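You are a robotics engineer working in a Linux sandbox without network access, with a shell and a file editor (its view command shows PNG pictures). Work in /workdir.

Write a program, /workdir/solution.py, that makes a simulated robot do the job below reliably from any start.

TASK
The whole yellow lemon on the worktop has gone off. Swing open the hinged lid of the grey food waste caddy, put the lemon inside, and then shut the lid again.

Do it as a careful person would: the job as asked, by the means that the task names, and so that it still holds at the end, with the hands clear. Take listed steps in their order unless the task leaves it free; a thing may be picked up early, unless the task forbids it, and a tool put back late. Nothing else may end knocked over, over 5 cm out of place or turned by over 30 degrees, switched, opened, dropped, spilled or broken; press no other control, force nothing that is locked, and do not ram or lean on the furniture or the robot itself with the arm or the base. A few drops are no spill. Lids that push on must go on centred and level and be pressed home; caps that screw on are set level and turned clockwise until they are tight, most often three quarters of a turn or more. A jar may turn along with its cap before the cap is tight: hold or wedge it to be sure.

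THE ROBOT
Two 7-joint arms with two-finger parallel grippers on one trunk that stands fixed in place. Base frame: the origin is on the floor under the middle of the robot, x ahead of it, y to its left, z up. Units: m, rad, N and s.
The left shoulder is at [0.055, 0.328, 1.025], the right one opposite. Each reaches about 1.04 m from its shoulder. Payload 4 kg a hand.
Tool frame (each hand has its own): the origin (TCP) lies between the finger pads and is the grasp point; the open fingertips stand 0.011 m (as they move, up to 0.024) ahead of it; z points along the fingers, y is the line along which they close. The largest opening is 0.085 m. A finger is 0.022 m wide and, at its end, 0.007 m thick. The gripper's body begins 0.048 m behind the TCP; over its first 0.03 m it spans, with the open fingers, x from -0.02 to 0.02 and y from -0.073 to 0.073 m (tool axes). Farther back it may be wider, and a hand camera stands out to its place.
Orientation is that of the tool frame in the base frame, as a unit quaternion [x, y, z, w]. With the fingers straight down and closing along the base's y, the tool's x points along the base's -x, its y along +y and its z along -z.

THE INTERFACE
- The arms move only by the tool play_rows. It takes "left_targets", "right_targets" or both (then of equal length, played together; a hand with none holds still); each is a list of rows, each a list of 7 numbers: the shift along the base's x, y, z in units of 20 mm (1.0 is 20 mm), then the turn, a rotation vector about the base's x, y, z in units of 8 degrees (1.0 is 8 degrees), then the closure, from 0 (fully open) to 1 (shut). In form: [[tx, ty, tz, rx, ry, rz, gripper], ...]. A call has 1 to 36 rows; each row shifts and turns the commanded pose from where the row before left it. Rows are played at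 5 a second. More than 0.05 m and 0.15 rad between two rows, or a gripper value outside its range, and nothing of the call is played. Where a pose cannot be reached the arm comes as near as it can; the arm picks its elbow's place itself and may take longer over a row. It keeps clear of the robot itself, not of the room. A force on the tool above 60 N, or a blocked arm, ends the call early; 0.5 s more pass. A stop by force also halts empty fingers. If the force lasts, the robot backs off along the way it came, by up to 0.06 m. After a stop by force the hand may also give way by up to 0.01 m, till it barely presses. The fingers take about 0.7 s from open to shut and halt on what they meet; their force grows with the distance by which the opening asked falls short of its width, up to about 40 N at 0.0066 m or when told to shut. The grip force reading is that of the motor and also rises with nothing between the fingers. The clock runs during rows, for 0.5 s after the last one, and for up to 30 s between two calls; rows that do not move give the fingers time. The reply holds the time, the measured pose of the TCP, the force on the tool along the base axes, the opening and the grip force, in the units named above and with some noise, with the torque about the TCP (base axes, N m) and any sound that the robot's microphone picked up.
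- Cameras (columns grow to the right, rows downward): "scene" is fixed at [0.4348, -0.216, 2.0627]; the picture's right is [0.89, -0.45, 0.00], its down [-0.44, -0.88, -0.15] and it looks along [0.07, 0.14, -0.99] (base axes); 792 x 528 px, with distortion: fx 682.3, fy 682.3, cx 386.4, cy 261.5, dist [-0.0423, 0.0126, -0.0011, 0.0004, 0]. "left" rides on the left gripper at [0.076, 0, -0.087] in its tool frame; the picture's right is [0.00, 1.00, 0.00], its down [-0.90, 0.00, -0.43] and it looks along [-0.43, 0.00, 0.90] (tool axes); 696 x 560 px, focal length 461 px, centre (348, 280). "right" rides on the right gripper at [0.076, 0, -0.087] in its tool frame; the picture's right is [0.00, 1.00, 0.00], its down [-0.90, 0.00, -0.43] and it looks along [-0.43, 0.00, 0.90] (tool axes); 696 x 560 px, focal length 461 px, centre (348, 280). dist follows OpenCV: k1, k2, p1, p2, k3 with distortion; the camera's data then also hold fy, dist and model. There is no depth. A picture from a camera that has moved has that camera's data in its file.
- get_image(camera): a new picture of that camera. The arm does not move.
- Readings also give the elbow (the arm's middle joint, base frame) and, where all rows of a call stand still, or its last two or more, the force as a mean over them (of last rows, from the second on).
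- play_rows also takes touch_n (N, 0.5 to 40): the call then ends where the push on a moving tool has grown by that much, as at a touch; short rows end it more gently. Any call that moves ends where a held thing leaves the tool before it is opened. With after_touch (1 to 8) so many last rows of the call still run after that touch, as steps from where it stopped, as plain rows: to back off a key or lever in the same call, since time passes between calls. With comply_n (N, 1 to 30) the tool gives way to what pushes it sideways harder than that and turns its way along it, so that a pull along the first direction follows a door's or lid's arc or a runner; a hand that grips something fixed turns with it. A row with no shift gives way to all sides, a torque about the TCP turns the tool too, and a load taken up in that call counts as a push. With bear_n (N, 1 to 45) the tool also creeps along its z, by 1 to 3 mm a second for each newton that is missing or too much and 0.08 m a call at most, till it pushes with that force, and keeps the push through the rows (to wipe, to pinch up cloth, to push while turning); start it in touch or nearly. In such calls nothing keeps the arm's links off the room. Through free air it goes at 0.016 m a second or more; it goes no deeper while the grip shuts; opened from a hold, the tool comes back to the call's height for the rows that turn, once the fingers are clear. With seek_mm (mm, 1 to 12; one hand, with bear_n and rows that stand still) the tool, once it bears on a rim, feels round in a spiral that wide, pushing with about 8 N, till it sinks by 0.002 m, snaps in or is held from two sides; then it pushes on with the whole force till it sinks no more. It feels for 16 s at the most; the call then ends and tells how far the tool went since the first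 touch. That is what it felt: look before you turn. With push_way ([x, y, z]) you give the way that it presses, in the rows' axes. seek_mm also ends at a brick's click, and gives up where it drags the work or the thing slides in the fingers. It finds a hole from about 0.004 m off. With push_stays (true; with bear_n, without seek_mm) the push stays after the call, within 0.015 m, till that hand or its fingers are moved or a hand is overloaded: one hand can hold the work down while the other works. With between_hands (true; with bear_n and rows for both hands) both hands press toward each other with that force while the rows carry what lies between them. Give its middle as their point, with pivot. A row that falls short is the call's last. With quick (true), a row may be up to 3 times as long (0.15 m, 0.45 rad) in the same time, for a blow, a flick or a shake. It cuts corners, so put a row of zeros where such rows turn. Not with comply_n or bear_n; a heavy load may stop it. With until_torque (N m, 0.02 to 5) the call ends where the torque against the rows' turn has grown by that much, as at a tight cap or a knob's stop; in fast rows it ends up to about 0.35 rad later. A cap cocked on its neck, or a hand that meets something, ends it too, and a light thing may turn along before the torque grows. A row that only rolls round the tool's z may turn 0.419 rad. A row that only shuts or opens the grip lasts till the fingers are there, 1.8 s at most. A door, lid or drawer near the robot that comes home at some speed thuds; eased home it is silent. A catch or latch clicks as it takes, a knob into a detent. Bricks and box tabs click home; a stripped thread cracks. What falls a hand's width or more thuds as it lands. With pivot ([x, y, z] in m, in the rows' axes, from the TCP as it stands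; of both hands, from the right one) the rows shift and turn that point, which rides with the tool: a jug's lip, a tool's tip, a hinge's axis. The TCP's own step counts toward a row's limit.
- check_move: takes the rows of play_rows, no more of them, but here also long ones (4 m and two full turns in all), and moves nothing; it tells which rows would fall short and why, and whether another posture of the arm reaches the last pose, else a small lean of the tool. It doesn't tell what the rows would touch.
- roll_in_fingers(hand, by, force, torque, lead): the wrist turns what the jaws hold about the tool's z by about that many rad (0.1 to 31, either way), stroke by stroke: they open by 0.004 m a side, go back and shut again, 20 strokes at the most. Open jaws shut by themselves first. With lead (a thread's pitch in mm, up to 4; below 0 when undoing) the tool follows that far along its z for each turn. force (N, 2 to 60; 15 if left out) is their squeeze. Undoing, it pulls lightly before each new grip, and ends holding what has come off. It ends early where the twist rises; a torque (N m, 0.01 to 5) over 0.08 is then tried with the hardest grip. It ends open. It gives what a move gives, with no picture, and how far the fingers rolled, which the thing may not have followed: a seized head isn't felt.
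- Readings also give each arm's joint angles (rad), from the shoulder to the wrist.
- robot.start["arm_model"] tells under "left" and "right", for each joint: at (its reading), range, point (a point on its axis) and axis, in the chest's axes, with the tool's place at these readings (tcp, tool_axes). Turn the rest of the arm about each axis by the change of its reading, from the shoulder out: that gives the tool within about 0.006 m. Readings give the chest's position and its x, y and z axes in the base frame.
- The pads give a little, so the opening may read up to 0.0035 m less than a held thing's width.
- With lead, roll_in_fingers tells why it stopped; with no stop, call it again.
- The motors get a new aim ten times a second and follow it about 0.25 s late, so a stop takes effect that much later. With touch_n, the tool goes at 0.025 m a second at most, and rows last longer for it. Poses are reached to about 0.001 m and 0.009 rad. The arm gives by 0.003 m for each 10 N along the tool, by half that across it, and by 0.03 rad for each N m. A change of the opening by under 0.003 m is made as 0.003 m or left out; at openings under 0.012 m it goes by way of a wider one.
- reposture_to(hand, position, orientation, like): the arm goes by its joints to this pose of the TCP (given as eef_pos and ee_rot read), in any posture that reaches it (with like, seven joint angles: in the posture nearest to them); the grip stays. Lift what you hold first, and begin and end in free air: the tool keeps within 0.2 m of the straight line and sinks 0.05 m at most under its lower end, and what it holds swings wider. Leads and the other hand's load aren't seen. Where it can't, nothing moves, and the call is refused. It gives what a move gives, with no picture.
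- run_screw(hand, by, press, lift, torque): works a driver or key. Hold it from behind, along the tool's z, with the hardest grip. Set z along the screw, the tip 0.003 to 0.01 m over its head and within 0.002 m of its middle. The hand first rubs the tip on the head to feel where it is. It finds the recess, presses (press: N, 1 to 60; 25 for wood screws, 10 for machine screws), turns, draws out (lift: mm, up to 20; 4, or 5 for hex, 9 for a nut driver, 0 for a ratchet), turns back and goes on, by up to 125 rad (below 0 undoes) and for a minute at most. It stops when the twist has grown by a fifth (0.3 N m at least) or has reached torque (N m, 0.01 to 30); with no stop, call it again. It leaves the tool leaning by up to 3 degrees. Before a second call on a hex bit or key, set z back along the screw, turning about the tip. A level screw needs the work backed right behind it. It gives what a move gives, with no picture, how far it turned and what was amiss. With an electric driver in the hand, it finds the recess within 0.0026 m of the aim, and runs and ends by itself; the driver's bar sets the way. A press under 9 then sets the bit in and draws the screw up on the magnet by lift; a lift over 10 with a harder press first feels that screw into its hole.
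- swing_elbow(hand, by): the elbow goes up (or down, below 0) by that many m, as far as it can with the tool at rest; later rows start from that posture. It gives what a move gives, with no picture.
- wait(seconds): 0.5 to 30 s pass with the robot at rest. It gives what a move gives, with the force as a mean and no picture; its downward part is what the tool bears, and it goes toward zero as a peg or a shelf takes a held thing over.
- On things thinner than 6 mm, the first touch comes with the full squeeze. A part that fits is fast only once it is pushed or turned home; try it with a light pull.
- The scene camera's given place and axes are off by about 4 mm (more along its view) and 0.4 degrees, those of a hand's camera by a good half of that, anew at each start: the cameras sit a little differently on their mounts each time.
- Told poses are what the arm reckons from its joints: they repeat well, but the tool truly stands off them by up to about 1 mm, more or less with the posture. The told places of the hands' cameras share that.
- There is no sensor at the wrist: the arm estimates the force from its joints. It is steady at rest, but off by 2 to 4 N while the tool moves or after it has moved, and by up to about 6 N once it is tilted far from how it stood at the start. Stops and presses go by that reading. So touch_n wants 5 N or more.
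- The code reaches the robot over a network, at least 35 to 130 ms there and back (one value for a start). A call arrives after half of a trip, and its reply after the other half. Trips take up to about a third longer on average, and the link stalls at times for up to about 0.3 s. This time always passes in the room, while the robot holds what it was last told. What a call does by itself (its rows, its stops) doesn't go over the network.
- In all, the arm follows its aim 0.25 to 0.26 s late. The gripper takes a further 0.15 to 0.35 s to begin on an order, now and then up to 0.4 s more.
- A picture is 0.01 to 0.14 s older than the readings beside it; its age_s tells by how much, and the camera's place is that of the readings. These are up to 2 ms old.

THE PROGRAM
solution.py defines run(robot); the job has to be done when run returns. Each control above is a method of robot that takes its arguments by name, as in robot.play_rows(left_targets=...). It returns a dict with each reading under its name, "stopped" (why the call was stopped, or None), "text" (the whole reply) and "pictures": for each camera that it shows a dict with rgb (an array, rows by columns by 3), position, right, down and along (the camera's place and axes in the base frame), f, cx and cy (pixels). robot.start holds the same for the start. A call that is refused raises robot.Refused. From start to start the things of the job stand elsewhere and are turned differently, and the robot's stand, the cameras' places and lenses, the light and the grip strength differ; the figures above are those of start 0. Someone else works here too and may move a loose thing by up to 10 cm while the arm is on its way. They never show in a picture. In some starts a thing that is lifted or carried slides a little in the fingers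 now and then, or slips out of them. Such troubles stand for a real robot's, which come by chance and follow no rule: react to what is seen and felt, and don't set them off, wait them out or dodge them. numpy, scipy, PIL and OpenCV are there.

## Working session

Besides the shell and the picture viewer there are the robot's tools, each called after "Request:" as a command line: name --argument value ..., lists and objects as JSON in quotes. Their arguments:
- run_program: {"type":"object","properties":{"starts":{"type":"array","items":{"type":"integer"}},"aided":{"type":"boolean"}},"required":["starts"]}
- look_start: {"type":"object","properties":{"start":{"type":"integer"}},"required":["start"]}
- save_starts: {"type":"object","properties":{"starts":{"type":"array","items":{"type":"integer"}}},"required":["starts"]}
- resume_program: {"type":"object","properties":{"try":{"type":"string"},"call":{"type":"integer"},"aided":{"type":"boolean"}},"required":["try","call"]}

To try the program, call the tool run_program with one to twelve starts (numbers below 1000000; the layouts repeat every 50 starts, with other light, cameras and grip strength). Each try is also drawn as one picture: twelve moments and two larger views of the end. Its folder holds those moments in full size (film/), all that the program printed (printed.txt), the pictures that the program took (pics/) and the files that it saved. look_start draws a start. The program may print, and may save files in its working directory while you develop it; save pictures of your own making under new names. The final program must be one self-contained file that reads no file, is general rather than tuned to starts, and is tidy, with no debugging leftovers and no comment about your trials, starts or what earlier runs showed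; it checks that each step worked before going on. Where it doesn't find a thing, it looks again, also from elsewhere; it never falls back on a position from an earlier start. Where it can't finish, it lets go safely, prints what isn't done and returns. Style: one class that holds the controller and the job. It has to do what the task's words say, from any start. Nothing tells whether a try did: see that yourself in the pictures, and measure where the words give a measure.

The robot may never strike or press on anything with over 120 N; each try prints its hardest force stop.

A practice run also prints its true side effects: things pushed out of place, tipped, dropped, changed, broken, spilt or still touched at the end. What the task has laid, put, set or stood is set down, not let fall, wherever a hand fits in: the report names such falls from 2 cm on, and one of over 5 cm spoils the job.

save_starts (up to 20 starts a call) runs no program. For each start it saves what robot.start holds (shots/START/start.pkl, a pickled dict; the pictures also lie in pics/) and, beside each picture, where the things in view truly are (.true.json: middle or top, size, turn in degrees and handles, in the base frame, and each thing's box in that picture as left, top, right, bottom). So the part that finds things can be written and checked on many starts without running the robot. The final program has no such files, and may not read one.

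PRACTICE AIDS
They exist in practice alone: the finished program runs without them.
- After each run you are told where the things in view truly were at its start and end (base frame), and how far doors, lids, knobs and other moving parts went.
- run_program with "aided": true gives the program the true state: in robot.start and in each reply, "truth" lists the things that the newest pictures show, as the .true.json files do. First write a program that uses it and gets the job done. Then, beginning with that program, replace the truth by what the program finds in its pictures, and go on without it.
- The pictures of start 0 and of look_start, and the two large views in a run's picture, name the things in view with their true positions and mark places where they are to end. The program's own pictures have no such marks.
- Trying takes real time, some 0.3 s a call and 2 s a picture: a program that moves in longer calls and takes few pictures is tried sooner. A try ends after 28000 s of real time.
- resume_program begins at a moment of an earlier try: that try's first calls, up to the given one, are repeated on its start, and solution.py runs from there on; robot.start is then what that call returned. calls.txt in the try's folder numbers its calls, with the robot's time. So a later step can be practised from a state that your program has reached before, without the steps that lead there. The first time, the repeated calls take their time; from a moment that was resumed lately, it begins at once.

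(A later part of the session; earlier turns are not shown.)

```bash
cd /workdir && wc -l dev/main.py dev/log.py && sed -n 1,420p dev/main.py
```

```text
  857 dev/main.py
   60 dev/log.py
  917 total
"""Swing the food waste caddy's lid open by its tab, set the lemon down inside and shut the lid."""
import cv2
import numpy as np
from scipy.spatial.transform import Rotation, Slerp

UP = np.array([0.0, 0.0, 1.0])
WORKTOP = 0.9
CLEAR_DEPTH = 0.39  # behind this much of the worktop stand the tap and the washing-up

SIDE = {"left": 1, "right": -1}
UPPER_ARM, FOREARM, HAND = 0.4208, 0.3145, 0.3096
FULL_OPENING = 0.0853
CAMERA_PLACE = np.array([0.076, 0.0, -0.087])
CAMERA_AXES = {"right": (0, 1, 0), "down": (-0.902, 0, -0.4317), "along": (-0.4317, 0, 0.902)}

# The caddy's frame: origin under its middle, x toward the tab, z up. The lid's frame starts at the hinge.
HINGE = np.array([-0.096, 0.0, 0.189])
TAB = np.array([0.1955, 0.0, 0.004])
TAB_WIDTH = 0.07
OPEN = np.radians(108)
ARC = np.linspace(0, OPEN, 13)
CADDY_FLOOR = 0.004
LEMON_RADIUS, LEMON_REACH = 0.029, 0.04

# Pinches of the tab's two ends: where across the pad they lie, the hand's roll, and the hand's range
# of lean toward the hinge, on the way and with the lid shut (degrees, 0 is square to the lid).
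PINCHES = [(-0.0085, 0, (-135, 30), (-110, 30)), (0.0085, 0, (-200, -45), (-92, -45))]
PINCHES += [(-0.009, roll, (-50, 30), (-3, 30)) for roll in (-14, -7, 7, 14)]


# ---------------------------------------------------------------- geometry

def unit(v):
    return v / np.linalg.norm(v, axis=-1, keepdims=True)


def turn(axis, angle):
    """Rotation matrices about a coordinate axis."""
    c, s = np.cos(angle), np.sin(angle)
    i, j = (axis + 1) % 3, (axis + 2) % 3
    R = np.zeros(np.shape(angle) + (3, 3))
    R[..., axis, axis] = 1
    R[..., i, i], R[..., i, j], R[..., j, i], R[..., j, j] = c, -s, s, c
    return R


def frames(poses):
    """Positions and rotations for rows of x, y, z, yaw and two tilts."""
    return poses[..., :3], turn(0, poses[..., 4]) @ turn(1, poses[..., 5]) @ turn(2, poses[..., 3])


def placed(points, origin, axes):
    return origin[..., None, :] + points @ np.swapaxes(axes, -1, -2)


def beyond(a, b):
    """Signed distance from the region where both a and b are negative."""
    return np.hypot(np.maximum(a, 0), np.maximum(b, 0)) + np.minimum(np.maximum(a, b), 0)


def outside(x, y, half_x, half_y, radius):
    """Signed distance from a rounded rectangle."""
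    return beyond(np.abs(x) - half_x + radius, np.abs(y) - half_y + radius) - radius


def caddy_gap(points, lid, with_bail=True):
    """Signed distance from the caddy's wall, lid and folded carrying handle."""
    x, y, z = np.moveaxis(points, -1, 0)
    side = outside(x, y, 0.088, 0.101, 0.033) + 0.07 * np.clip(0.188 - z, 0, 0.188)
    gap = beyond(np.abs(side - 0.003) - 0.0035, z - 0.188)
    if with_bail:
        gap = np.minimum(gap, beyond(np.maximum(outside(x + 0.064, y, 0.068, 0.117, 0.01), -side), np.abs(z - 0.156) - 0.009))
    x, z = x - HINGE[0], z - HINGE[2]
    x, z = x * np.cos(lid) + z * np.sin(lid), z * np.cos(lid) - x * np.sin(lid)
    return np.minimum(gap, beyond(outside(x - 0.097, y, 0.091, 0.104, 0.035), np.abs(z - 0.006) - 0.001) - 0.005)


def minimise(cost, start, spread, rounds=12, count=160):
    """Cross-entropy search; cost takes one candidate per row."""
    rng = np.random.default_rng(0)
    mean = best = np.array(start, float)
    cover = np.diag(np.square(spread))
    for _ in range(rounds):
        tries = np.vstack([best, mean, rng.multivariate_normal(mean, cover, count)])
        costs = cost(tries)
        elite = tries[np.argsort(costs)[:count // 8]]
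        cover = 0.3 * cover + 0.7 * (elite - mean).T @ (elite - mean) / len(elite)
        mean, best = elite.mean(0), elite[0]
    return best, costs.min()


def penalty(slack):
    """Cost of margins that are comfortable from 1 on and broken below 0."""
    return (np.maximum(1 - slack, 0) ** 2 + 20 * np.maximum(-slack, 0)).sum(-1)


# ---------------------------------------------------------------- arm and hand

def shoulder(hand):
    return np.array([0.06, 0.33 * SIDE[hand], 1.025])


def joints_for(hand, p, R):
    """The six angles that give a tool pose with the elbow at its highest."""
    wrist = p - HAND * R[..., 2] - shoulder(hand)
    span = np.linalg.norm(wrist, axis=-1)
    swing = np.arctan2(wrist[..., 1], wrist[..., 0])
    bend = np.arccos(np.clip((span ** 2 - UPPER_ARM ** 2 - FOREARM ** 2) / (2 * UPPER_ARM * FOREARM), -1, 1))
    lean = np.arccos(wrist[..., 2] / span) - np.arctan2(FOREARM * np.sin(bend), UPPER_ARM + FOREARM * np.cos(bend))
    M = turn(1, -lean - bend) @ turn(2, -swing) @ R * [-1, -1, 1]
    return np.stack([swing, lean, bend, np.arctan2(M[..., 1, 2], M[..., 0, 2]),
                     np.arccos(np.clip(M[..., 2, 2], -1, 1)), np.arctan2(M[..., 2, 1], -M[..., 2, 0])], -1)


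def elbow_at(hand, q):
    return shoulder(hand) + UPPER_ARM * (turn(2, q[..., 0]) @ turn(1, q[..., 1]))[..., 2]


def pose_for(hand, q):
    fore = turn(2, q[..., 0]) @ turn(1, q[..., 1] + q[..., 2])
    R = fore @ turn(2, q[..., 3]) @ turn(1, q[..., 4]) @ turn(2, q[..., 5]) * [-1, -1, 1]
    return elbow_at(hand, q) + FOREARM * fore[..., 2] + HAND * R[..., 2], R


def rest_joints(hand):
    return np.array([1.35 * SIDE[hand], 0.0, 1.45, 0.0, 1.55, 0.0])


def pad_tip(width):
    """How far the fingertips stand ahead of the TCP at an opening."""
    return np.sqrt(0.0575 ** 2 - (width / 2 - 0.0057) ** 2) - 0.033


def hand_balls(width, with_fingertips=True):
    """The hand as rows of x, y, z and radius in the tool frame."""
    y, tip = width / 2, pad_tip(width)
    half = [(0, 0.046 + 0.4 * y, -0.038, 0.013), (0, 0.059, -0.062, 0.015), (0, 0.055, -0.084, 0.015),
            (0, 0.036, -0.056, 0.02), (0, 0.022, -0.08, 0.028), (0.06, 0.028, -0.154, 0.025)]
    if with_fingertips:
        half += [(0, y + 0.012, tip - 0.03, 0.011)] + [(x, y + 0.004, tip - 0.005, 0.007) for x in (-0.006, 0.006)]
    middle = [(0, 0, z, 0.041) for z in np.arange(-0.115, -0.28, -0.025)]
    middle += [(-0.042, 0, -0.1, 0.025), (0.082, 0, -0.098, 0.026), (0.06, 0, -0.154, 0.025)]
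    return np.vstack([half, np.array(half) * [1, -1, 1, 1], middle])


# ---------------------------------------------------------------- pictures

def project(view, points):
    local = (points - view["position"]) @ np.column_stack([view["right"], view["down"], view["along"]])
    x, y = np.moveaxis(local[..., :2] / np.maximum(local[..., 2:], 0.01), -1, 0)
    if view.get("dist") is not None:
        k1, k2, p1, p2, k3 = view["dist"]
        r = np.minimum(x * x + y * y, 2.0)
        gain = 1 + r * (k1 + r * (k2 + r * k3))
        x, y = x * gain + 2 * p1 * x * y + p2 * (r + 2 * x * x), y * gain + p1 * (r + 2 * y * y) + 2 * p2 * x * y
    return np.stack([view["cx"] + view["f"] * x, view["cy"] + view.get("fy", view["f"]) * y], -1)


def sight(view, pixels):
    """Unit rays through pixels."""
    matrix = np.array([[view["f"], 0, view["cx"]], [0, view.get("fy", view["f"]), view["cy"]], [0, 0, 1.0]])
    lens = np.zeros(5) if view.get("dist") is None else np.array(view["dist"], float)
    flat = cv2.undistortPoints(pixels.reshape(-1, 1, 2).astype(float), matrix, lens)[:, 0]
    return unit(flat[:, :1] * view["right"] + flat[:, 1:] * view["down"] + view["along"])


def in_view(view, points):
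    pixels = project(view, points)
    return ((pixels > 3) & (pixels < np.array(view["rgb"].shape[1::-1]) - 4)).all(-1)


def sample(image, pixels):
    flat = pixels.reshape(-1, pixels.shape[-2], 2).astype(np.float32)
    return cv2.remap(image, flat, None, cv2.INTER_LINEAR).reshape(*pixels.shape[:-1], -1)


def gradients(view, blur):
    known = view.setdefault("gradients", {})
    if blur not in known:
        image = cv2.GaussianBlur(np.sqrt(view["rgb"].astype(np.float32) / 255), (0, 0), blur)
        known[blur] = [cv2.Sobel(image, cv2.CV_32F, 1 - k, k) * blur / 8 for k in (0, 1)]
    return known[blur]


def support(view, blur, points, tangents, origin, axes):
    """From 0 to 1 for each outline point: how clearly the picture shows an edge along its tangent."""
    pixels = project(view, placed(points, origin, axes))
    way = project(view, placed(points + 0.001 * tangents, origin, axes)) - pixels
    way /= np.linalg.norm(way, axis=-1, keepdims=True) + 1e-9
    gx, gy = (sample(slope, pixels) for slope in gradients(view, blur))
    across = np.linalg.norm(gx * way[..., 1:] - gy * way[..., :1], axis=-1)
    along = np.linalg.norm(gx * way[..., :1] + gy * way[..., 1:], axis=-1)
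    edge = np.maximum(across - along, 0)
    return edge / (edge + 0.03)


def polyline(corners, count):
    """Evenly spaced points and their tangents."""
    corners = np.asarray(corners, float)
    run = np.r_[0, np.cumsum(np.linalg.norm(np.diff(corners, axis=0), axis=1))]
    marks = (np.arange(count) + 0.5) / count * run[-1]
    points = np.column_stack([np.interp(marks, run, column) for column in corners.T])
    return points, unit(np.diff(corners, axis=0))[np.searchsorted(run, marks) - 1]


def ring(half_x, half_y, radius, height, count):
    """A level rounded rectangle, anticlockwise."""
    angles = np.linspace(0, np.pi / 2, 12) + np.pi / 2 * np.arange(4)[:, None]
    x = np.array([[1], [-1], [-1], [1]]) * (half_x - radius) + radius * np.cos(angles)
    y = np.array([[1], [1], [-1], [-1]]) * (half_y - radius) + radius * np.sin(angles)
    corners = np.column_stack([x.ravel(), y.ravel(), np.full(x.size, height)])
    return polyline(np.vstack([corners, corners[0]]), count)


def contour(points, tangents, radius, eye, side=None):
    """The silhouette of a tube round a line; by default the outer one of an anticlockwise line."""
    side = np.sign((eye - points)[:, 2:]) if side is None else side
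    return points + radius * side * unit(np.cross(tangents, eye - points)), tangents


def pad_edges(width):
    """The edges of both finger pads that the hand's camera sees, in the tool frame."""
    lines = [((0.0108, y, -0.024), (0.0108, y, 0.005)) for y in (0.0016, 0.0067)]
    lines += [((-0.0108, 0, -0.024), (-0.0108, 0, 0.005)), ((-0.007, 0, 0.0109), (0.007, 0, 0.0109)),
              ((0.0108, 0.002, -0.0263), (0.0108, 0.006, -0.0263)), ((0.0096, 0.001, 0.0097), (0.0096, 0.006, 0.0097)),
              ((-0.009, 0, -0.0263), (0.009, 0, -0.0263))]
    parts = [polyline((np.array(line) + [0, width / 2, 0]) * [1, side, 1], 7) for line in lines for side in (1, -1)]
    return [np.vstack(column) for column in zip(*parts)]


def caddy_edges(eye, lid):
    """The caddy's outline points and tangents that an eye sees, all in the caddy's frame."""
    swing = turn(1, -lid)
    lid_eye = (eye - HINGE) @ swing
    points, tangents = ring(0.0905, 0.1035, 0.0345, 0.006, 80)
    free = (points[:, 0] < 0) | (np.abs(points[:, 1]) > 0.037)
    slab = contour(points[free] + [0.097, 0, 0], tangents[free], 0.0055, lid_eye)
    tab = contour(*polyline([(0.194, -0.032, 0.004), (0.195, -0.032, 0.004), (0.195, 0.032, 0.004), (0.194, 0.032, 0.004)], 24),
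                  0.003, lid_eye)
    parts = [(p @ swing.T + HINGE, t @ swing.T) for p, t in (slab, tab)]
    bail = np.array([(0, 0.113, 0.16), (-0.116, 0.113, 0.151), (-0.128, 0.101, 0.151)])
    bail = polyline(np.vstack([bail, bail[::-1] * [1, -1, 1]]), 20)
    parts += [contour(*bail, 0.003, eye, side) for side in (1, -1)]
    parts += [ring(0.095, 0.108, 0.04, 0.178, 40), ring(0.076, 0.089, 0.03, 0.002, 24)]
    if lid:
        parts += [ring(0.095, 0.108, 0.04, 0.188, 40), ring(0.088, 0.101, 0.033, 0.188, 40)]
    points, tangents = (np.vstack(column) for column in zip(*parts))
    rays = points[:, None] + np.arange(0.008, 0.3, 0.002)[:, None] * unit(eye - points)[:, None]
    seen = caddy_gap(rays, lid, with_bail=False).min(1) > -0.0015
    return points[seen], tangents[seen]


def fit_caddy(view, pose, lid, spread, blurs):
    """Move the caddy's model onto the picture's edges; gives the score and the pose."""
    spread = np.array([spread, spread, 0.001, spread * 8, 0.003, 0.003])
    for blur in blurs:
        origin, axes = frames(pose)
        points, tangents = caddy_edges((view["position"] - origin) @ axes, lid)
        keep = in_view(view, placed(points, origin, axes)) & ~hidden(view, placed(points, origin, axes))
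        if keep.sum() < 25:
            return 0.0, pose

        def cost(poses):
            unlevel = (((poses[:, [2, 4, 5]] - [WORKTOP, 0, 0]) / [0.003, 0.01, 0.01]) ** 2).sum(1)
            return 0.003 * unlevel - support(view, blur, points[keep], tangents[keep], *frames(poses)).mean(1)

        pose, value = minimise(cost, pose, spread, 8, 96)
        spread = spread / 2
    return -value, pose


def hidden(view, points):
    """Which points the robot's own hand, or what it holds, covers."""
    balls = view.get("covers", np.zeros((0, 4)))
    rays, centres = unit(points - view["position"]), balls[:, :3] - view["position"]
    ahead = rays @ centres.T
    return ((ahead > 0) & ((centres ** 2).sum(1) - ahead ** 2 < balls[:, 3] ** 2)).any(1)


def search_caddy(view):
    """Rough poses, up to quarter turns, of plain rounded rectangles at the height of the caddy's top."""
    x, y, yaw = np.meshgrid(np.arange(0.2, 1, 0.0125), np.arange(-0.85, 0.7, 0.0125), np.arange(0, np.pi, np.pi / 18))
    poses = np.column_stack([x.ravel(), y.ravel(), np.full(x.size, WORKTOP), yaw.ravel(), np.zeros((x.size, 2))])
    poses = poses[in_view(view, poses[:, :3] + 0.19 * UP)]
    busy = np.sqrt(sum((slope ** 2).sum(-1) for slope in gradients(view, 1.5)))
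    busy = cv2.GaussianBlur(busy / (busy + 0.03), (0, 0), 3)
    points, tangents = ring(0.096, 0.109, 0.04, 0.192, 32)
    inner = np.vstack([points * [k, k, 1] for k in (0.75, 0.4)])[::2]
    scores = np.concatenate([support(view, 3, points, tangents, *frames(some)).mean(1)
                             - sample(busy, project(view, placed(inner, *frames(some)))).mean((1, 2))
                             for some in np.array_split(poses, len(poses) // 10000 + 1)])
    found = []
    for _ in range(4):
        found.append(poses[scores.argmax()])
        scores[np.linalg.norm(poses[:, :2] - found[-1][:2], axis=1) < 0.04] = -np.inf
    return found


def yellow_blobs(view, height):
    """Centre, heading and size of each lemon-yellow patch, taken to lie at a height; the yellowest first."""
    r, g, b = np.moveaxis(cv2.GaussianBlur(view["rgb"].astype(np.float32), (0, 0), 1), -1, 0)
    yellow = (g - b - np.abs(r - g)) / (np.maximum(r, g) + 15)
    mask = cv2.morphologyEx((yellow > 0.25).astype(np.uint8), cv2.MORPH_OPEN, np.ones((3, 3)))
    count, labels, stats, _ = cv2.connectedComponentsWithStats(mask)
    found = []
    for label in 1 + np.flatnonzero(stats[1:count, cv2.CC_STAT_AREA] > 60):
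        patch = labels == label
        strength = np.percentile(yellow[patch], 75)
        core = patch & (yellow > 0.5 * strength)
        rays = sight(view, cv2.convexHull(cv2.findNonZero(core.astype(np.uint8))))
        middle = unit(rays.mean(0))
        plane = np.linalg.svd(middle[None])[2][1:]
        m = cv2.moments((1000 * rays @ plane.T / (rays @ middle)[:, None]).astype(np.float32))
        if m["m00"] <= 0 or middle[2] > -0.2 or strength < 0.36:
            continue
        middle = unit(middle + np.array([m["m10"], m["m01"]]) / m["m00"] / 1000 @ plane)
        depth = (height - view["position"][2]) / middle[2]
        spread, ways = np.linalg.eigh(np.array([[m["mu20"], m["mu11"]], [m["mu11"], m["mu02"]]]) / m["m00"])
        axis = ways[:, 1] @ plane
        axis -= middle * axis[2] / middle[2]
        found.append((strength, view["position"] + depth * middle, np.arctan2(axis[1], axis[0]), 0.004 * np.sqrt(spread) * depth))
    return [blob[1:] for blob in sorted(found, key=lambda blob: -blob[0])]


def worktop_edge(view, origin):
    """The worktop's inward direction and its front edge's offset along it: where the wood begins."""
    x, y = np.meshgrid(*[np.arange(-0.6, 0.6, 0.008)] * 2)
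    offsets = np.stack([x, y, 0 * x], -1)
    grey = np.median(sample(view["rgb"], project(view, origin + ring(0.05, 0.05, 0.02, 0.2, 40)[0])), 0)
    colour = cv2.blur(sample(view["rgb"], project(view, origin + offsets)) / np.maximum(grey, 1), (2, 2))
    seen = in_view(view, origin + offsets)
    wood, offsets = (colour[..., 2] < 0.72 * colour[..., 0])[seen], offsets[seen]
    ways = turn(2, np.radians(np.arange(-70, 71, 2)))[..., 0]
    steps = []
    for inward in ways:
        bins = np.round(offsets @ inward / 0.01).astype(int) + 100
        share = np.bincount(bins, wood, 200) / (np.bincount(bins, minlength=200) + 5)
        steps.append([share[k:k + 8].sum() - share[k - 8:k].sum() for k in range(70, 100)])
    way, k = np.unravel_index(np.argmax(steps), np.shape(steps))
    return ways[way], origin @ ways[way] + (k - 30.5) * 0.01


class CaddyJob:
    """The controller of both arms and the steps of the job. A step that can't be done raises RuntimeError."""

    def __init__(self, robot):
        self.robot = robot
        self.state = dict(robot.start)
        self.aim = {hand: self.pose(hand) for hand in SIDE}
        self.opening = dict.fromkeys(SIDE, FULL_OPENING)
        self.load = {hand: np.zeros((0, 4)) for hand in SIDE}
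        self.mounts = {hand: self.calibrate(hand) for hand in SIDE}
        self.caddy = None
        self.lid = 0.0
        self.inward, self.front = None, None

    # ------------------------------------------------------------ moving

    def pose(self, hand):
        return np.array(self.state[hand + "_eef_pos"]), Rotation.from_quat(self.state[hand + "_ee_rot"]).as_matrix()

    def width(self, hand):
        return self.state[hand + "_gripper_width"]

    def note(self, hand, reply):
        """Take in a reply; tells whether the hand stands where it was sent."""
        self.state.update(reply)
        (p, R), (aim_p, aim_R) = self.pose(hand), self.aim[hand]
        arrived = (not reply["stopped"] and not any("out of reach" in key for key in reply)
                   and np.linalg.norm(p - aim_p) < 0.005 and Rotation.from_matrix(R @ aim_R.T).magnitude() < 0.05)
        if not arrived:
            self.aim[hand] = p, R
        return arrived

    def rows(self, hand, p, R, step):
        """Even rows from the present aim through the poses, and the pose after each row."""
        p = np.vstack([self.aim[hand][0], p])
        R = Rotation.from_matrix(np.vstack([self.aim[hand][1][None], np.reshape(R, (-1, 3, 3))]))
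        lengths = np.maximum(np.linalg.norm(np.diff(p, axis=0), axis=1), (R[1:] * R[:-1].inv()).magnitude() / 4)
        run = np.r_[0, np.cumsum(lengths / step + 1e-9)]
        marks = np.linspace(0, run[-1], int(np.ceil(run[-1])) + 1)
        p, R = np.column_stack([np.interp(marks, run, column) for column in p.T]), Slerp(run, R)(marks)
        rows = np.column_stack([np.diff(p, axis=0) / 0.02, (R[1:] * R[:-1].inv()).as_rotvec() / np.radians(8),
                                np.full(len(p) - 1, 1 - self.opening[hand] / FULL_OPENING)])
        return rows, p[1:], R[1:].as_matrix()

    def follow(self, hand, p, R, step=0.025, **options):
        """Move through the poses by so much a row; tells whether the last one was reached."""
        rows, p, R = self.rows(hand, p, R, step)
        for part in np.array_split(np.arange(len(rows)), (len(rows) + 35) // 36):
            self.aim[hand] = p[part[-1]], R[part[-1]]
            if not self.note(hand, self.robot.play_rows(**{hand + "_targets": rows[part].tolist()}, **options)):
                return False
        return True

    def grip(self, hand, opening):
        self.opening[hand] = opening
        row = [0.0] * 6 + [1 - opening / FULL_OPENING]
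        self.note(hand, self.robot.play_rows(**{hand + "_targets": [row] * 3}))

    def raise_elbow(self, hand):
        """Bring the arm back to the posture that the plans assume."""
        lack = elbow_at(hand, joints_for(hand, *self.aim[hand]))[2] - self.state[hand + "_elbow"][2]
        if lack > 0.015:
            try:
                self.note(hand, self.robot.swing_elbow(hand=hand, by=float(lack)))
            except self.robot.Refused:
                pass

    def unfold(self, hand):
        """From the start posture to the rest posture, beside the trunk and out of the scene camera's way."""
        p, R = self.aim[hand]
        self.follow(hand, p + 0.09 * UP, R)
        q = rest_joints(hand)
        p, R = pose_for(hand, q)
        like = np.insert(q, 2, 0) * np.array([-SIDE[hand], 1, SIDE[hand], 1, SIDE[hand], 1, SIDE[hand]])
        self.aim[hand] = p, R
        self.note(hand, self.robot.reposture_to(hand=hand, position=p.tolist(), like=like.tolist(),
                                                orientation=Rotation.from_matrix(R).as_quat().tolist()))
```

```bash
cd /workdir && sed -n 420,900p dev/main.py
```

```text
    def travel(self, hand, p, R):
        """Go to a pose through free air, with the other arm at rest; tells whether it got there."""
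        for other in SIDE:
            if other != hand and not self.resting(other):
                self.rest(other)
        for _ in range(3):
            if self.follow(hand, *self.plan_route(hand, self.aim[hand], (p, R))):
                self.raise_elbow(hand)
                return True
            if self.state["stopped"]:
                return False
            self.raise_elbow(hand)
        return False

    def resting(self, hand):
        return np.linalg.norm(self.pose(hand)[0] - pose_for(hand, rest_joints(hand))[0]) < 0.05

    def rest(self, hand):
        if not self.resting(hand):
            self.follow(hand, *self.plan_route(hand, self.aim[hand], pose_for(hand, rest_joints(hand))))
            self.raise_elbow(hand)

    # ------------------------------------------------------------ seeing

    def calibrate(self, hand):
        """Where the hand's camera truly sits in the tool frame, from the finger pads in its picture."""
        view = dict(self.robot.start["pictures"][hand], position=np.zeros(3), **CAMERA_AXES)
        points, tangents = pad_edges(self.width(hand))
        spread = np.array([0.002] * 3 + [0.004] * 3)
        error = np.zeros(6)
        for blur in (4, 2, 1):
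            def cost(errors):
                seen = support(view, blur, points - CAMERA_PLACE, tangents, *frames(errors))
                return 0.002 * ((errors / spread) ** 2).sum(1) - seen.mean(1)

            error, _ = minimise(cost, error, spread * blur / 4)
        shift, R = frames(error)
        return CAMERA_PLACE - shift @ R, {name: np.array(axis) @ R for name, axis in CAMERA_AXES.items()}

    def look(self, camera):
        reply = self.robot.get_image(camera=camera)
        self.state.update(reply)
        view = dict(reply["pictures"][camera])
        if camera in SIDE:
            (p, R), (place, axes) = self.pose(camera), self.mounts[camera]
            view.update({name: R @ axis for name, axis in axes.items()}, position=p + R @ place)
            balls = self.balls(camera)
            balls = balls[balls[:, 2] > -0.07]
            view["covers"] = np.column_stack([placed(balls[:, :3], p, R), balls[:, 3] + 0.002])
        return view

    def find_caddy(self):
        """Search the whole scene for the caddy and tell its lid's state, with both arms out of the way."""
        for hand in SIDE:
            self.rest(hand)
        for _ in range(3):
            view = self.look("scene")
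            for rough in search_caddy(view):
                fits = [(*fit_caddy(view, rough + [0, 0, 0, quarter * np.pi / 2, 0, 0], lid, 0.008, (3, 1.5, 0.8)), lid)
                        for quarter in range(4) for lid in (0.0, OPEN)]
                score, pose, lid = max(fits, key=lambda fit: fit[0])
                if score > 0.42:
                    self.caddy, self.lid = pose, lid
                    if self.inward is None:
                        self.inward, self.front = worktop_edge(view, pose[:3])
                    return
        raise RuntimeError("the caddy can't be found")

    def survey(self, hand):
        """Refine the caddy's pose from close by; gives how far it was off, or infinity if it isn't seen."""
        view = self.look(hand)
        score, pose = fit_caddy(view, self.caddy, self.lid, 0.008, (10, 5, 2.5, 1.2))
        if score < 0.35:
            return np.inf
        off = np.linalg.norm((pose - self.caddy)[:4] * [1, 1, 1, 0.1])
        self.caddy = pose
        return off

    def spot_lemon(self, camera):
        """The lemon's centre and heading if this camera shows all of it outside the caddy."""
        for centre, heading, (short, long) in yellow_blobs(self.look(camera), WORKTOP + LEMON_RADIUS):
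            if 0.049 < short < 0.068 and long < 0.095 and not self.in_caddy(centre):
                return centre, heading
        return None

    def in_caddy(self, point):
        origin, axes = frames(self.caddy)
        return outside(*((point - origin) @ axes)[:2], 0.078, 0.091, 0.03) < 0

    def find_lemon(self):
        """Look for the lemon with the scene camera, then along the worktop with the hands."""
        for hand in SIDE:
            self.rest(hand)
        lemon = self.spot_lemon("scene")
        along = np.cross(UP, self.inward)
        for offset in (0.2, -0.2, 0.45, -0.45, 0.7):
            if lemon is not None:
                break
            spot = self.strip_point(offset) + 0.35 * UP
            hand = "left" if spot[1] > 0 else "right"
            if self.travel(hand, *self.ease(hand, spot, np.column_stack([self.inward, -along, -UP]))):
                lemon = self.spot_lemon(hand)
        if lemon is None:
            raise RuntimeError("the lemon can't be found")
        return lemon

    def strip_point(self, offset):
        """A point on the free front strip of the worktop, so far to the left of the caddy."""
        point = self.caddy[:3] + offset * np.cross(UP, self.inward)
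        return point + (self.front + 0.11 - point @ self.inward) * self.inward

    # ------------------------------------------------------------ planning

    def balls(self, hand):
        return np.vstack([hand_balls(self.width(hand)), self.load[hand]])

    def slack(self, hand, p, R, balls, lid, room):
        """Margins of tool poses: to the room, and to the arm's reach and joint ranges."""
        q = joints_for(hand, p, R)
        wrist, elbow = p - HAND * R[..., 2], elbow_at(hand, q)
        forearm = wrist[..., None, :] + np.linspace(0, 1, 8)[:, None] * (elbow - wrist)[..., None, :]
        points = np.concatenate([placed(balls[:, :3], p, R), forearm], -2)
        origin, axes = frames(self.caddy)
        gap = np.minimum(caddy_gap((points - origin) @ axes, np.asarray(lid)[..., None]), points[..., 2] - WORKTOP)
        gap = np.minimum(gap, self.front + CLEAR_DEPTH - points @ self.inward)
        gap = (gap - np.r_[balls[:, 3], np.full(8, 0.052)]) / np.r_[np.full(len(balls), room), np.full(8, max(room, 0.03))]
        span = wrist - shoulder(hand)
        # With the elbow swung to the best side, the wrist has to bend only this much.
        least_bend = (np.arccos((unit(span) * R[..., 2]).sum(-1).clip(-1, 1))
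                      - np.arccos((unit(span) * unit(wrist - elbow)).sum(-1).clip(-1, 1)))
        return np.stack([gap.min(-1), (0.732 - np.linalg.norm(span, axis=-1)) / 0.04, (2.5 - q[..., 2]) / 0.3,
                         (2.8 - np.abs(q[..., 3])) / 0.8, (q[..., 4] - 0.15) / 0.35, (2.45 - q[..., 4]) / 0.6,
                         (2.0 - least_bend) / 0.25, (2.95 - np.abs(q[..., 5])) / 0.7], -1)

    def ease(self, hand, p, R):
        """A comfortable pose in free air near the given one."""
        balls, spread = self.balls(hand), np.array([0.02] * 3 + [0.15] * 3)

        def poses(changes):
            shift, twist = frames(changes)
            return p + shift, twist @ R

        def cost(changes):
            return penalty(self.slack(hand, *poses(changes), balls, self.lid, 0.04)) + 0.15 * ((changes / spread) ** 2).sum(1)

        return poses(minimise(cost, np.zeros(6), spread, 8)[0])

    def plan_route(self, hand, start, goal):
        """Poses along a short sweep of the joints that bends round the caddy."""
        first, last = joints_for(hand, *start), joints_for(hand, *goal)
        balls, t = self.balls(hand), np.linspace(0, 1, 25)[1:, None]

        def route(bends):
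            return first + t * (last - first) + np.sin(np.pi * t) * bends[..., None, :6] + np.sin(2 * np.pi * t) * bends[..., None, 6:]

        def cost(bends):
            slack = self.slack(hand, *pose_for(hand, route(bends)), balls, self.lid, 0.05)
            slack[..., 0] = 1 + 2 * (slack[..., 0] - 1).clip(max=0) + 2 * slack[..., 0].clip(max=0)
            return penalty(slack).mean(1) + 0.3 * (bends[:, :6] ** 2 + 4 * bends[:, 6:] ** 2).sum(1)

        size = min(1.0, np.abs(last - first).max() + 0.05)
        bends, _ = minimise(cost, np.zeros(12), size * np.repeat([0.3, 0.1], 6), 10, 96)
        p, R = pose_for(hand, route(bends))
        p[-1], R[-1] = goal
        return p, R

    def tab_pose(self, pinch, lean, lid, gap=0.0):
        """Tool poses that hold the tab, or stand off it by a gap, at lid angles and leans."""
        across, roll, flip = pinch
        origin, axes = frames(self.caddy)
        lid_axes = axes @ turn(1, -lid)
        R = lid_axes @ turn(1, -lean) @ turn(0, np.pi + roll)
        depth = 0.004 + TAB_WIDTH / 2 * abs(np.sin(roll)) if roll else 0.0025
        contact = np.array([across, 0, pad_tip(TAB_WIDTH * np.cos(roll)) - depth])
        return origin + axes @ HINGE + lid_axes @ (TAB + [gap, 0, 0]) - R @ contact, R * [flip, flip, 1]

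    def plan_swings(self):
        """Ways to swing the lid, the best first: cost, hand, pinch and the lean at each angle of the arc."""
        balls, plans = hand_balls(0.075, with_fingertips=False), []
        for hand in SIDE:
            for across, roll, (low, high), (shut_low, shut_high) in PINCHES:
                for flip in (1, -1):
                    pinch = across, np.radians(roll), flip
                    degrees = np.arange(low, high + 1, 2.5)
                    leans = np.radians(degrees)
                    p, R = self.tab_pose(pinch, leans, ARC[:, None])
                    costs = penalty(self.slack(hand, p, R, balls, ARC[:, None], 0.01)) + (degrees.clip(min=0) / 35) ** 4
                    costs[0, (degrees < shut_low) | (degrees > shut_high)] = np.inf
                    q = joints_for(hand, p, R)
                    total, trail = costs[0], []
                    for k in range(1, len(ARC)):
                        ways = total[:, None] + ((q[k] - q[k - 1][:, None]) ** 2).sum(-1) + 2 * (leans - leans[:, None]) ** 2
                        trail.append(ways.argmin(0))
                        total = ways.min(0) + costs[k]
                    picks = [total.argmin()]
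                    for before in reversed(trail):
                        picks.append(before[picks[-1]])
                    plans.append((total.min() + 0.01 * abs(roll), hand, pinch, leans[picks[::-1]]))
        return sorted(plans, key=lambda plan: plan[0])

    def plan_grasp(self, hand, centre, heading):
        """The cost and pose of the best grip round the lemon's waist."""
        balls, limits = hand_balls(0.08), np.array([0.3, 0.95, 0.2])

        def rotation(angles, yaw):
            return turn(2, yaw + angles[..., 0]) @ turn(1, angles[..., 1]) @ turn(0, np.pi + angles[..., 2])

        def cost(angles, yaw):
            R = rotation(angles, yaw)[:, None]
            p = centre + 0.003 * UP + np.array([0, 0, 0.05])[:, None] * UP - np.array([0, 0.05, 0])[:, None] * R[..., 2]
            slack = self.slack(hand, p, R, balls[balls[:, 2] < -0.02], self.lid, 0.015)
            return penalty(slack).mean(1) + 0.5 * ((angles / limits) ** 2 + 4 * (angles / limits) ** 8).sum(1)

        options = [(*minimise(lambda angles: cost(angles, yaw), np.zeros(3), limits / 2, 6), yaw) for yaw in (heading, heading + np.pi)]
        angles, value, yaw = min(options, key=lambda option: option[1])
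        return value, centre + 0.003 * UP, rotation(angles, yaw)

    def plan_descent(self, hand, load):
        """The cost and poses of the best way from above the caddy down to its floor, or as deep as the arm gets."""
        origin, axes = frames(self.caddy)
        balls = np.vstack([hand_balls(0.07), load])
        lowest = CADDY_FLOOR + LEMON_REACH + 0.01

        def path(ends, t):
            bottom = ends[..., None, :6].clip(min=[-1, -1, lowest, -9, -9, -9])
            top = bottom * [1, 1, 0, 1, 1, 1] + np.insert(ends[..., None, 6:], 2, 0.26, -1)
            p, R = frames(top + t[:, None] * (bottom - top))
            return origin + p @ axes.T, R * [1, -1, -1]

        def cost(ends, t=np.linspace(0, 1, 12)):
            p, R = path(ends, t)
            costs = penalty(self.slack(hand, p, R, balls, OPEN, 0.012))
            inside = outside(ends[:, 0], ends[:, 1], 0.05, 0.06, 0.02).clip(min=0)
            return (costs.mean(1) + costs.max(1) + 60 * np.abs(ends[:, 2] - lowest) + 1000 * inside
                    + (ends[:, 4:6] ** 2).sum(1) + (ends[:, 8:] ** 2).sum(1))

        rng = np.random.default_rng(0)
        seeds = np.zeros((3000, 11))
        seeds[:, :6] = rng.uniform([-0.05, -0.06, lowest, -np.pi, -0.65, -0.65], [0.05, 0.06, 0.14, np.pi, 0.65, 0.65], (3000, 6))
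        seeds = seeds[np.argsort(cost(seeds, np.ones(1)))[:150]]
        spread = [0.01, 0.01, 0.015, 0.2, 0.1, 0.1, 0.03, 0.03, 0.1, 0.1, 0.1]
        results = []
        for _ in range(3):
            seeds = seeds[np.argsort(cost(seeds))]
            results.append(minimise(cost, seeds[0], spread, 16, 120))
            seeds = np.vstack([seeds[np.cos(seeds[:, 3] - seeds[0, 3]) < 0.8], seeds[-1]])
        ends, value = min(results, key=lambda result: result[1])
        return value, *path(ends, np.linspace(0, 1, 12))

    # ------------------------------------------------------------ the lid

    def stand_off(self, pinch, lean, lid, distance):
        p, R = self.tab_pose(pinch, lean, lid, gap=0.008)
        return p - distance * R[:, 2], R

    def swing_once(self, plan, goal, press):
        """Pinch the tab and carry it along the lid's arc; tells whether the tab was held all the way."""
        _, hand, pinch, leans = plan
        arc, leans = (ARC, leans) if goal else (ARC[::-1], leans[::-1])
        if not self.travel(hand, *self.ease(hand, *self.stand_off(pinch, leans[0], arc[0], 0.1))):
            return False
        if self.survey(hand) > 0.03:
            return False
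        self.follow(hand, *self.stand_off(pinch, leans[0], arc[0], 0.03), step=0.012)
        held = self.survey(hand) < 0.005
        if held:
            self.follow(hand, *self.stand_off(pinch, leans[0], arc[0], 0.0), step=0.005)
            held = self.follow(hand, *self.tab_pose(pinch, leans[0], arc[0], -press), step=0.002)
        width = TAB_WIDTH * np.cos(pinch[1])
        if held:
            self.grip(hand, width - 0.006)
            held = abs(self.width(hand) - width) < 0.0035
        if held:
            angles = np.clip(arc, np.radians(0.5), OPEN - np.radians(1.5))
            p, R = self.tab_pose(pinch, leans, angles, -press / 2)
            held = self.follow(hand, p[1:-1], R[1:-1], step=0.01) and self.follow(hand, p[-1], R[-1], step=0.004)
            held = held and abs(self.width(hand) - width) < 0.0035
        if held:
            self.lid = goal
        self.grip(hand, FULL_OPENING)
        self.back_off(hand)
        return held

    def back_off(self, hand):
        """Take the open fingers away from the tab: outward from the hinge, then backward."""
        (p, R), (origin, axes) = self.aim[hand], frames(self.caddy)
        outward = unit((p - origin) @ axes * [1, 0, 1] - HINGE) @ axes.T
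        self.follow(hand, [p + 0.008 * outward, p + 0.008 * outward - 0.03 * R[:, 2]], [R, R], step=0.006)
        self.follow(hand, *self.ease(hand, p + 0.008 * outward - 0.1 * R[:, 2], R), step=0.015)

    def swing_lid(self, goal):
        for attempt in range(6):
            if self.lid == goal:
                return
            plan = self.plan_swings()[attempt // 3]
            if not (self.swing_once(plan, goal, 0.001 + 0.0005 * attempt) and self.survey(plan[1]) < 0.015):
                self.find_caddy()
        if self.lid != goal:
            raise RuntimeError("the lid's tab can't be held")

    # ------------------------------------------------------------ the lemon

    def lemon_balls(self, R, heading):
        """The lemon in the frame of a tool that has just gripped it."""
        along = turn(2, heading)[:, 0] @ R
        return np.array([[*(k * along - 0.003 * UP @ R), radius] for k, radius in ((-0.022, 0.021), (0, 0.03), (0.022, 0.021))])

    def holds_lemon(self, hand):
        if self.opening[hand] == 0 and self.width(hand) > 0.035:
            return True
        self.load[hand] = np.zeros((0, 4))
        return False

    def pick_lemon(self, hand, lemon):
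        for distance in (0.11, 0.06):
            _, p, R = self.plan_grasp(hand, *lemon)
            if not self.travel(hand, *self.ease(hand, p - distance * R[:, 2], R)):
                return False
            expected, lemon = lemon, self.spot_lemon(hand)
            if lemon is None or np.linalg.norm(lemon[0] - expected[0]) > distance / 4:
                return False
        _, p, R = self.plan_grasp(hand, *lemon)
        self.follow(hand, p - 0.05 * R[:, 2], R, step=0.01)
        if self.follow(hand, p, R, step=0.005, touch_n=15):
            self.grip(hand, 0.0)
        if not self.holds_lemon(hand):
            self.grip(hand, FULL_OPENING)
            self.follow(hand, p - 0.08 * R[:, 2], R, step=0.015)
            return False
        self.load[hand] = self.lemon_balls(R, lemon[1])
        self.follow(hand, p + 0.05 * UP, R, step=0.01)
        return self.holds_lemon(hand)

    def set_down(self, hand, floor, opening):
        """Lower the held lemon onto what lies under it and let go."""
        (p, R), load = self.aim[hand], self.load[hand]
        clearance = (placed(load[:, :3], p, R)[:, 2] - load[:, 3]).min() - floor
        if clearance > 0:
            self.follow(hand, p - clearance * UP, R, step=0.004, touch_n=10)
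        self.load[hand] = np.zeros((0, 4))
        self.grip(hand, opening)

    def hand_over(self, hand):
        """Lay the held lemon on the worktop where the other arm reaches it well."""
        other, = set(SIDE) - {hand}
        p, R = self.aim[hand]
        balls = self.balls(hand)

        def poses(choices):
            spots = np.array([self.strip_point(offset) for offset in choices[:, 0]])
            return spots + (p[2] - WORKTOP) * UP, turn(2, choices[:, 1]) @ R

        def cost(choices):
            spots, turned = poses(choices)
            distance = np.linalg.norm((spots - shoulder(other))[:, :2], axis=1)
            return (penalty(self.slack(hand, spots, turned, balls, self.lid, 0.04)) + 20 * (distance - 0.6).clip(min=0)
                    + 100 * (0.24 - np.abs(choices[:, 0])).clip(min=0))

        offset = (p - self.caddy[:3]) @ np.cross(UP, self.inward)
        (spot,), (R,) = poses(minimise(cost, [0.3 * np.sign(offset), 0], [0.08, 0.6], 6)[0][None])
        if self.travel(hand, spot, R) and self.holds_lemon(hand):
            self.set_down(hand, WORKTOP, FULL_OPENING)
            self.follow(hand, self.aim[hand][0] - 0.1 * R[:, 2], R, step=0.015)

    def put_in(self, hand):
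        """Take the held lemon down to the caddy's floor; tells whether it is seen to lie there."""
        for _ in range(3):
            _, p, R = self.plan_descent(hand, self.load[hand])
            if not (self.travel(hand, p[0], R[0]) and self.holds_lemon(hand)):
                return False
            before = self.caddy
            off = self.survey(hand)
            if off < 0.008:
                p = p + self.caddy[:3] - before[:3]
                break
            if off == np.inf:
                self.find_caddy()
        else:
            return False
        self.follow(hand, p, R, step=0.008)
        reached = np.linalg.norm(p - self.aim[hand][0], axis=1).argmin()
        if self.holds_lemon(hand):
            self.set_down(hand, max(self.caddy[2] + CADDY_FLOOR, self.aim[hand][0][2] - 0.06), 0.072)
        inside = self.sees_lemon_inside(hand)
        self.follow(hand, p[reached::-1], R[reached::-1], step=0.012)
        self.grip(hand, FULL_OPENING)
        return self.sees_lemon_inside(hand) or inside

    def sees_lemon_inside(self, hand):
        blobs = yellow_blobs(self.look(hand), self.caddy[2] + CADDY_FLOOR + LEMON_RADIUS)
        return any(self.in_caddy(centre) and size[0] > 0.015 for centre, _, size in blobs)

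    def bin_lemon(self):
        for _ in range(7):
            lemon = self.find_lemon()
            grasps = {hand: self.plan_grasp(hand, *lemon) for hand in SIDE}
            descents = {hand: self.plan_descent(hand, self.lemon_balls(grasps[hand][2], lemon[1]))[0] for hand in SIDE}
            picker, placer = min(((a, b) for a in SIDE for b in SIDE),
                                 key=lambda pair: grasps[pair[0]][0] + descents[pair[1]] + 3 * (pair[0] != pair[1]))
            if self.pick_lemon(picker, lemon):
                if picker != placer:
                    self.hand_over(picker)
                elif self.put_in(picker):
                    return
            self.let_go()
        raise RuntimeError("the lemon can't be brought into the caddy")

    # ------------------------------------------------------------ the job

    def let_go(self):
        for hand in SIDE:
            if self.holds_lemon(hand):
                self.hand_over(hand)
            if self.opening[hand] != FULL_OPENING:
                self.grip(hand, FULL_OPENING)

    def run(self):
        steps = [("open the lid", lambda: self.swing_lid(OPEN)), ("put the lemon inside", self.bin_lemon),
                 ("shut the lid", lambda: self.swing_lid(0.0))]
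        try:
            for hand in SIDE:
                self.unfold(hand)
            self.find_caddy()
            while steps:
                steps[0][1]()
                steps.pop(0)
            print("Done: the lemon lies in the caddy and the lid is shut.")
        except (RuntimeError, self.robot.Refused) as trouble:
            print(f"Not done: {', '.join(name for name, _ in steps)} ({trouble}).")
            self.let_go()
        if self.caddy is not None:
            for hand in SIDE:
                self.rest(hand)


def run(robot):
    CaddyJob(robot).run()
```

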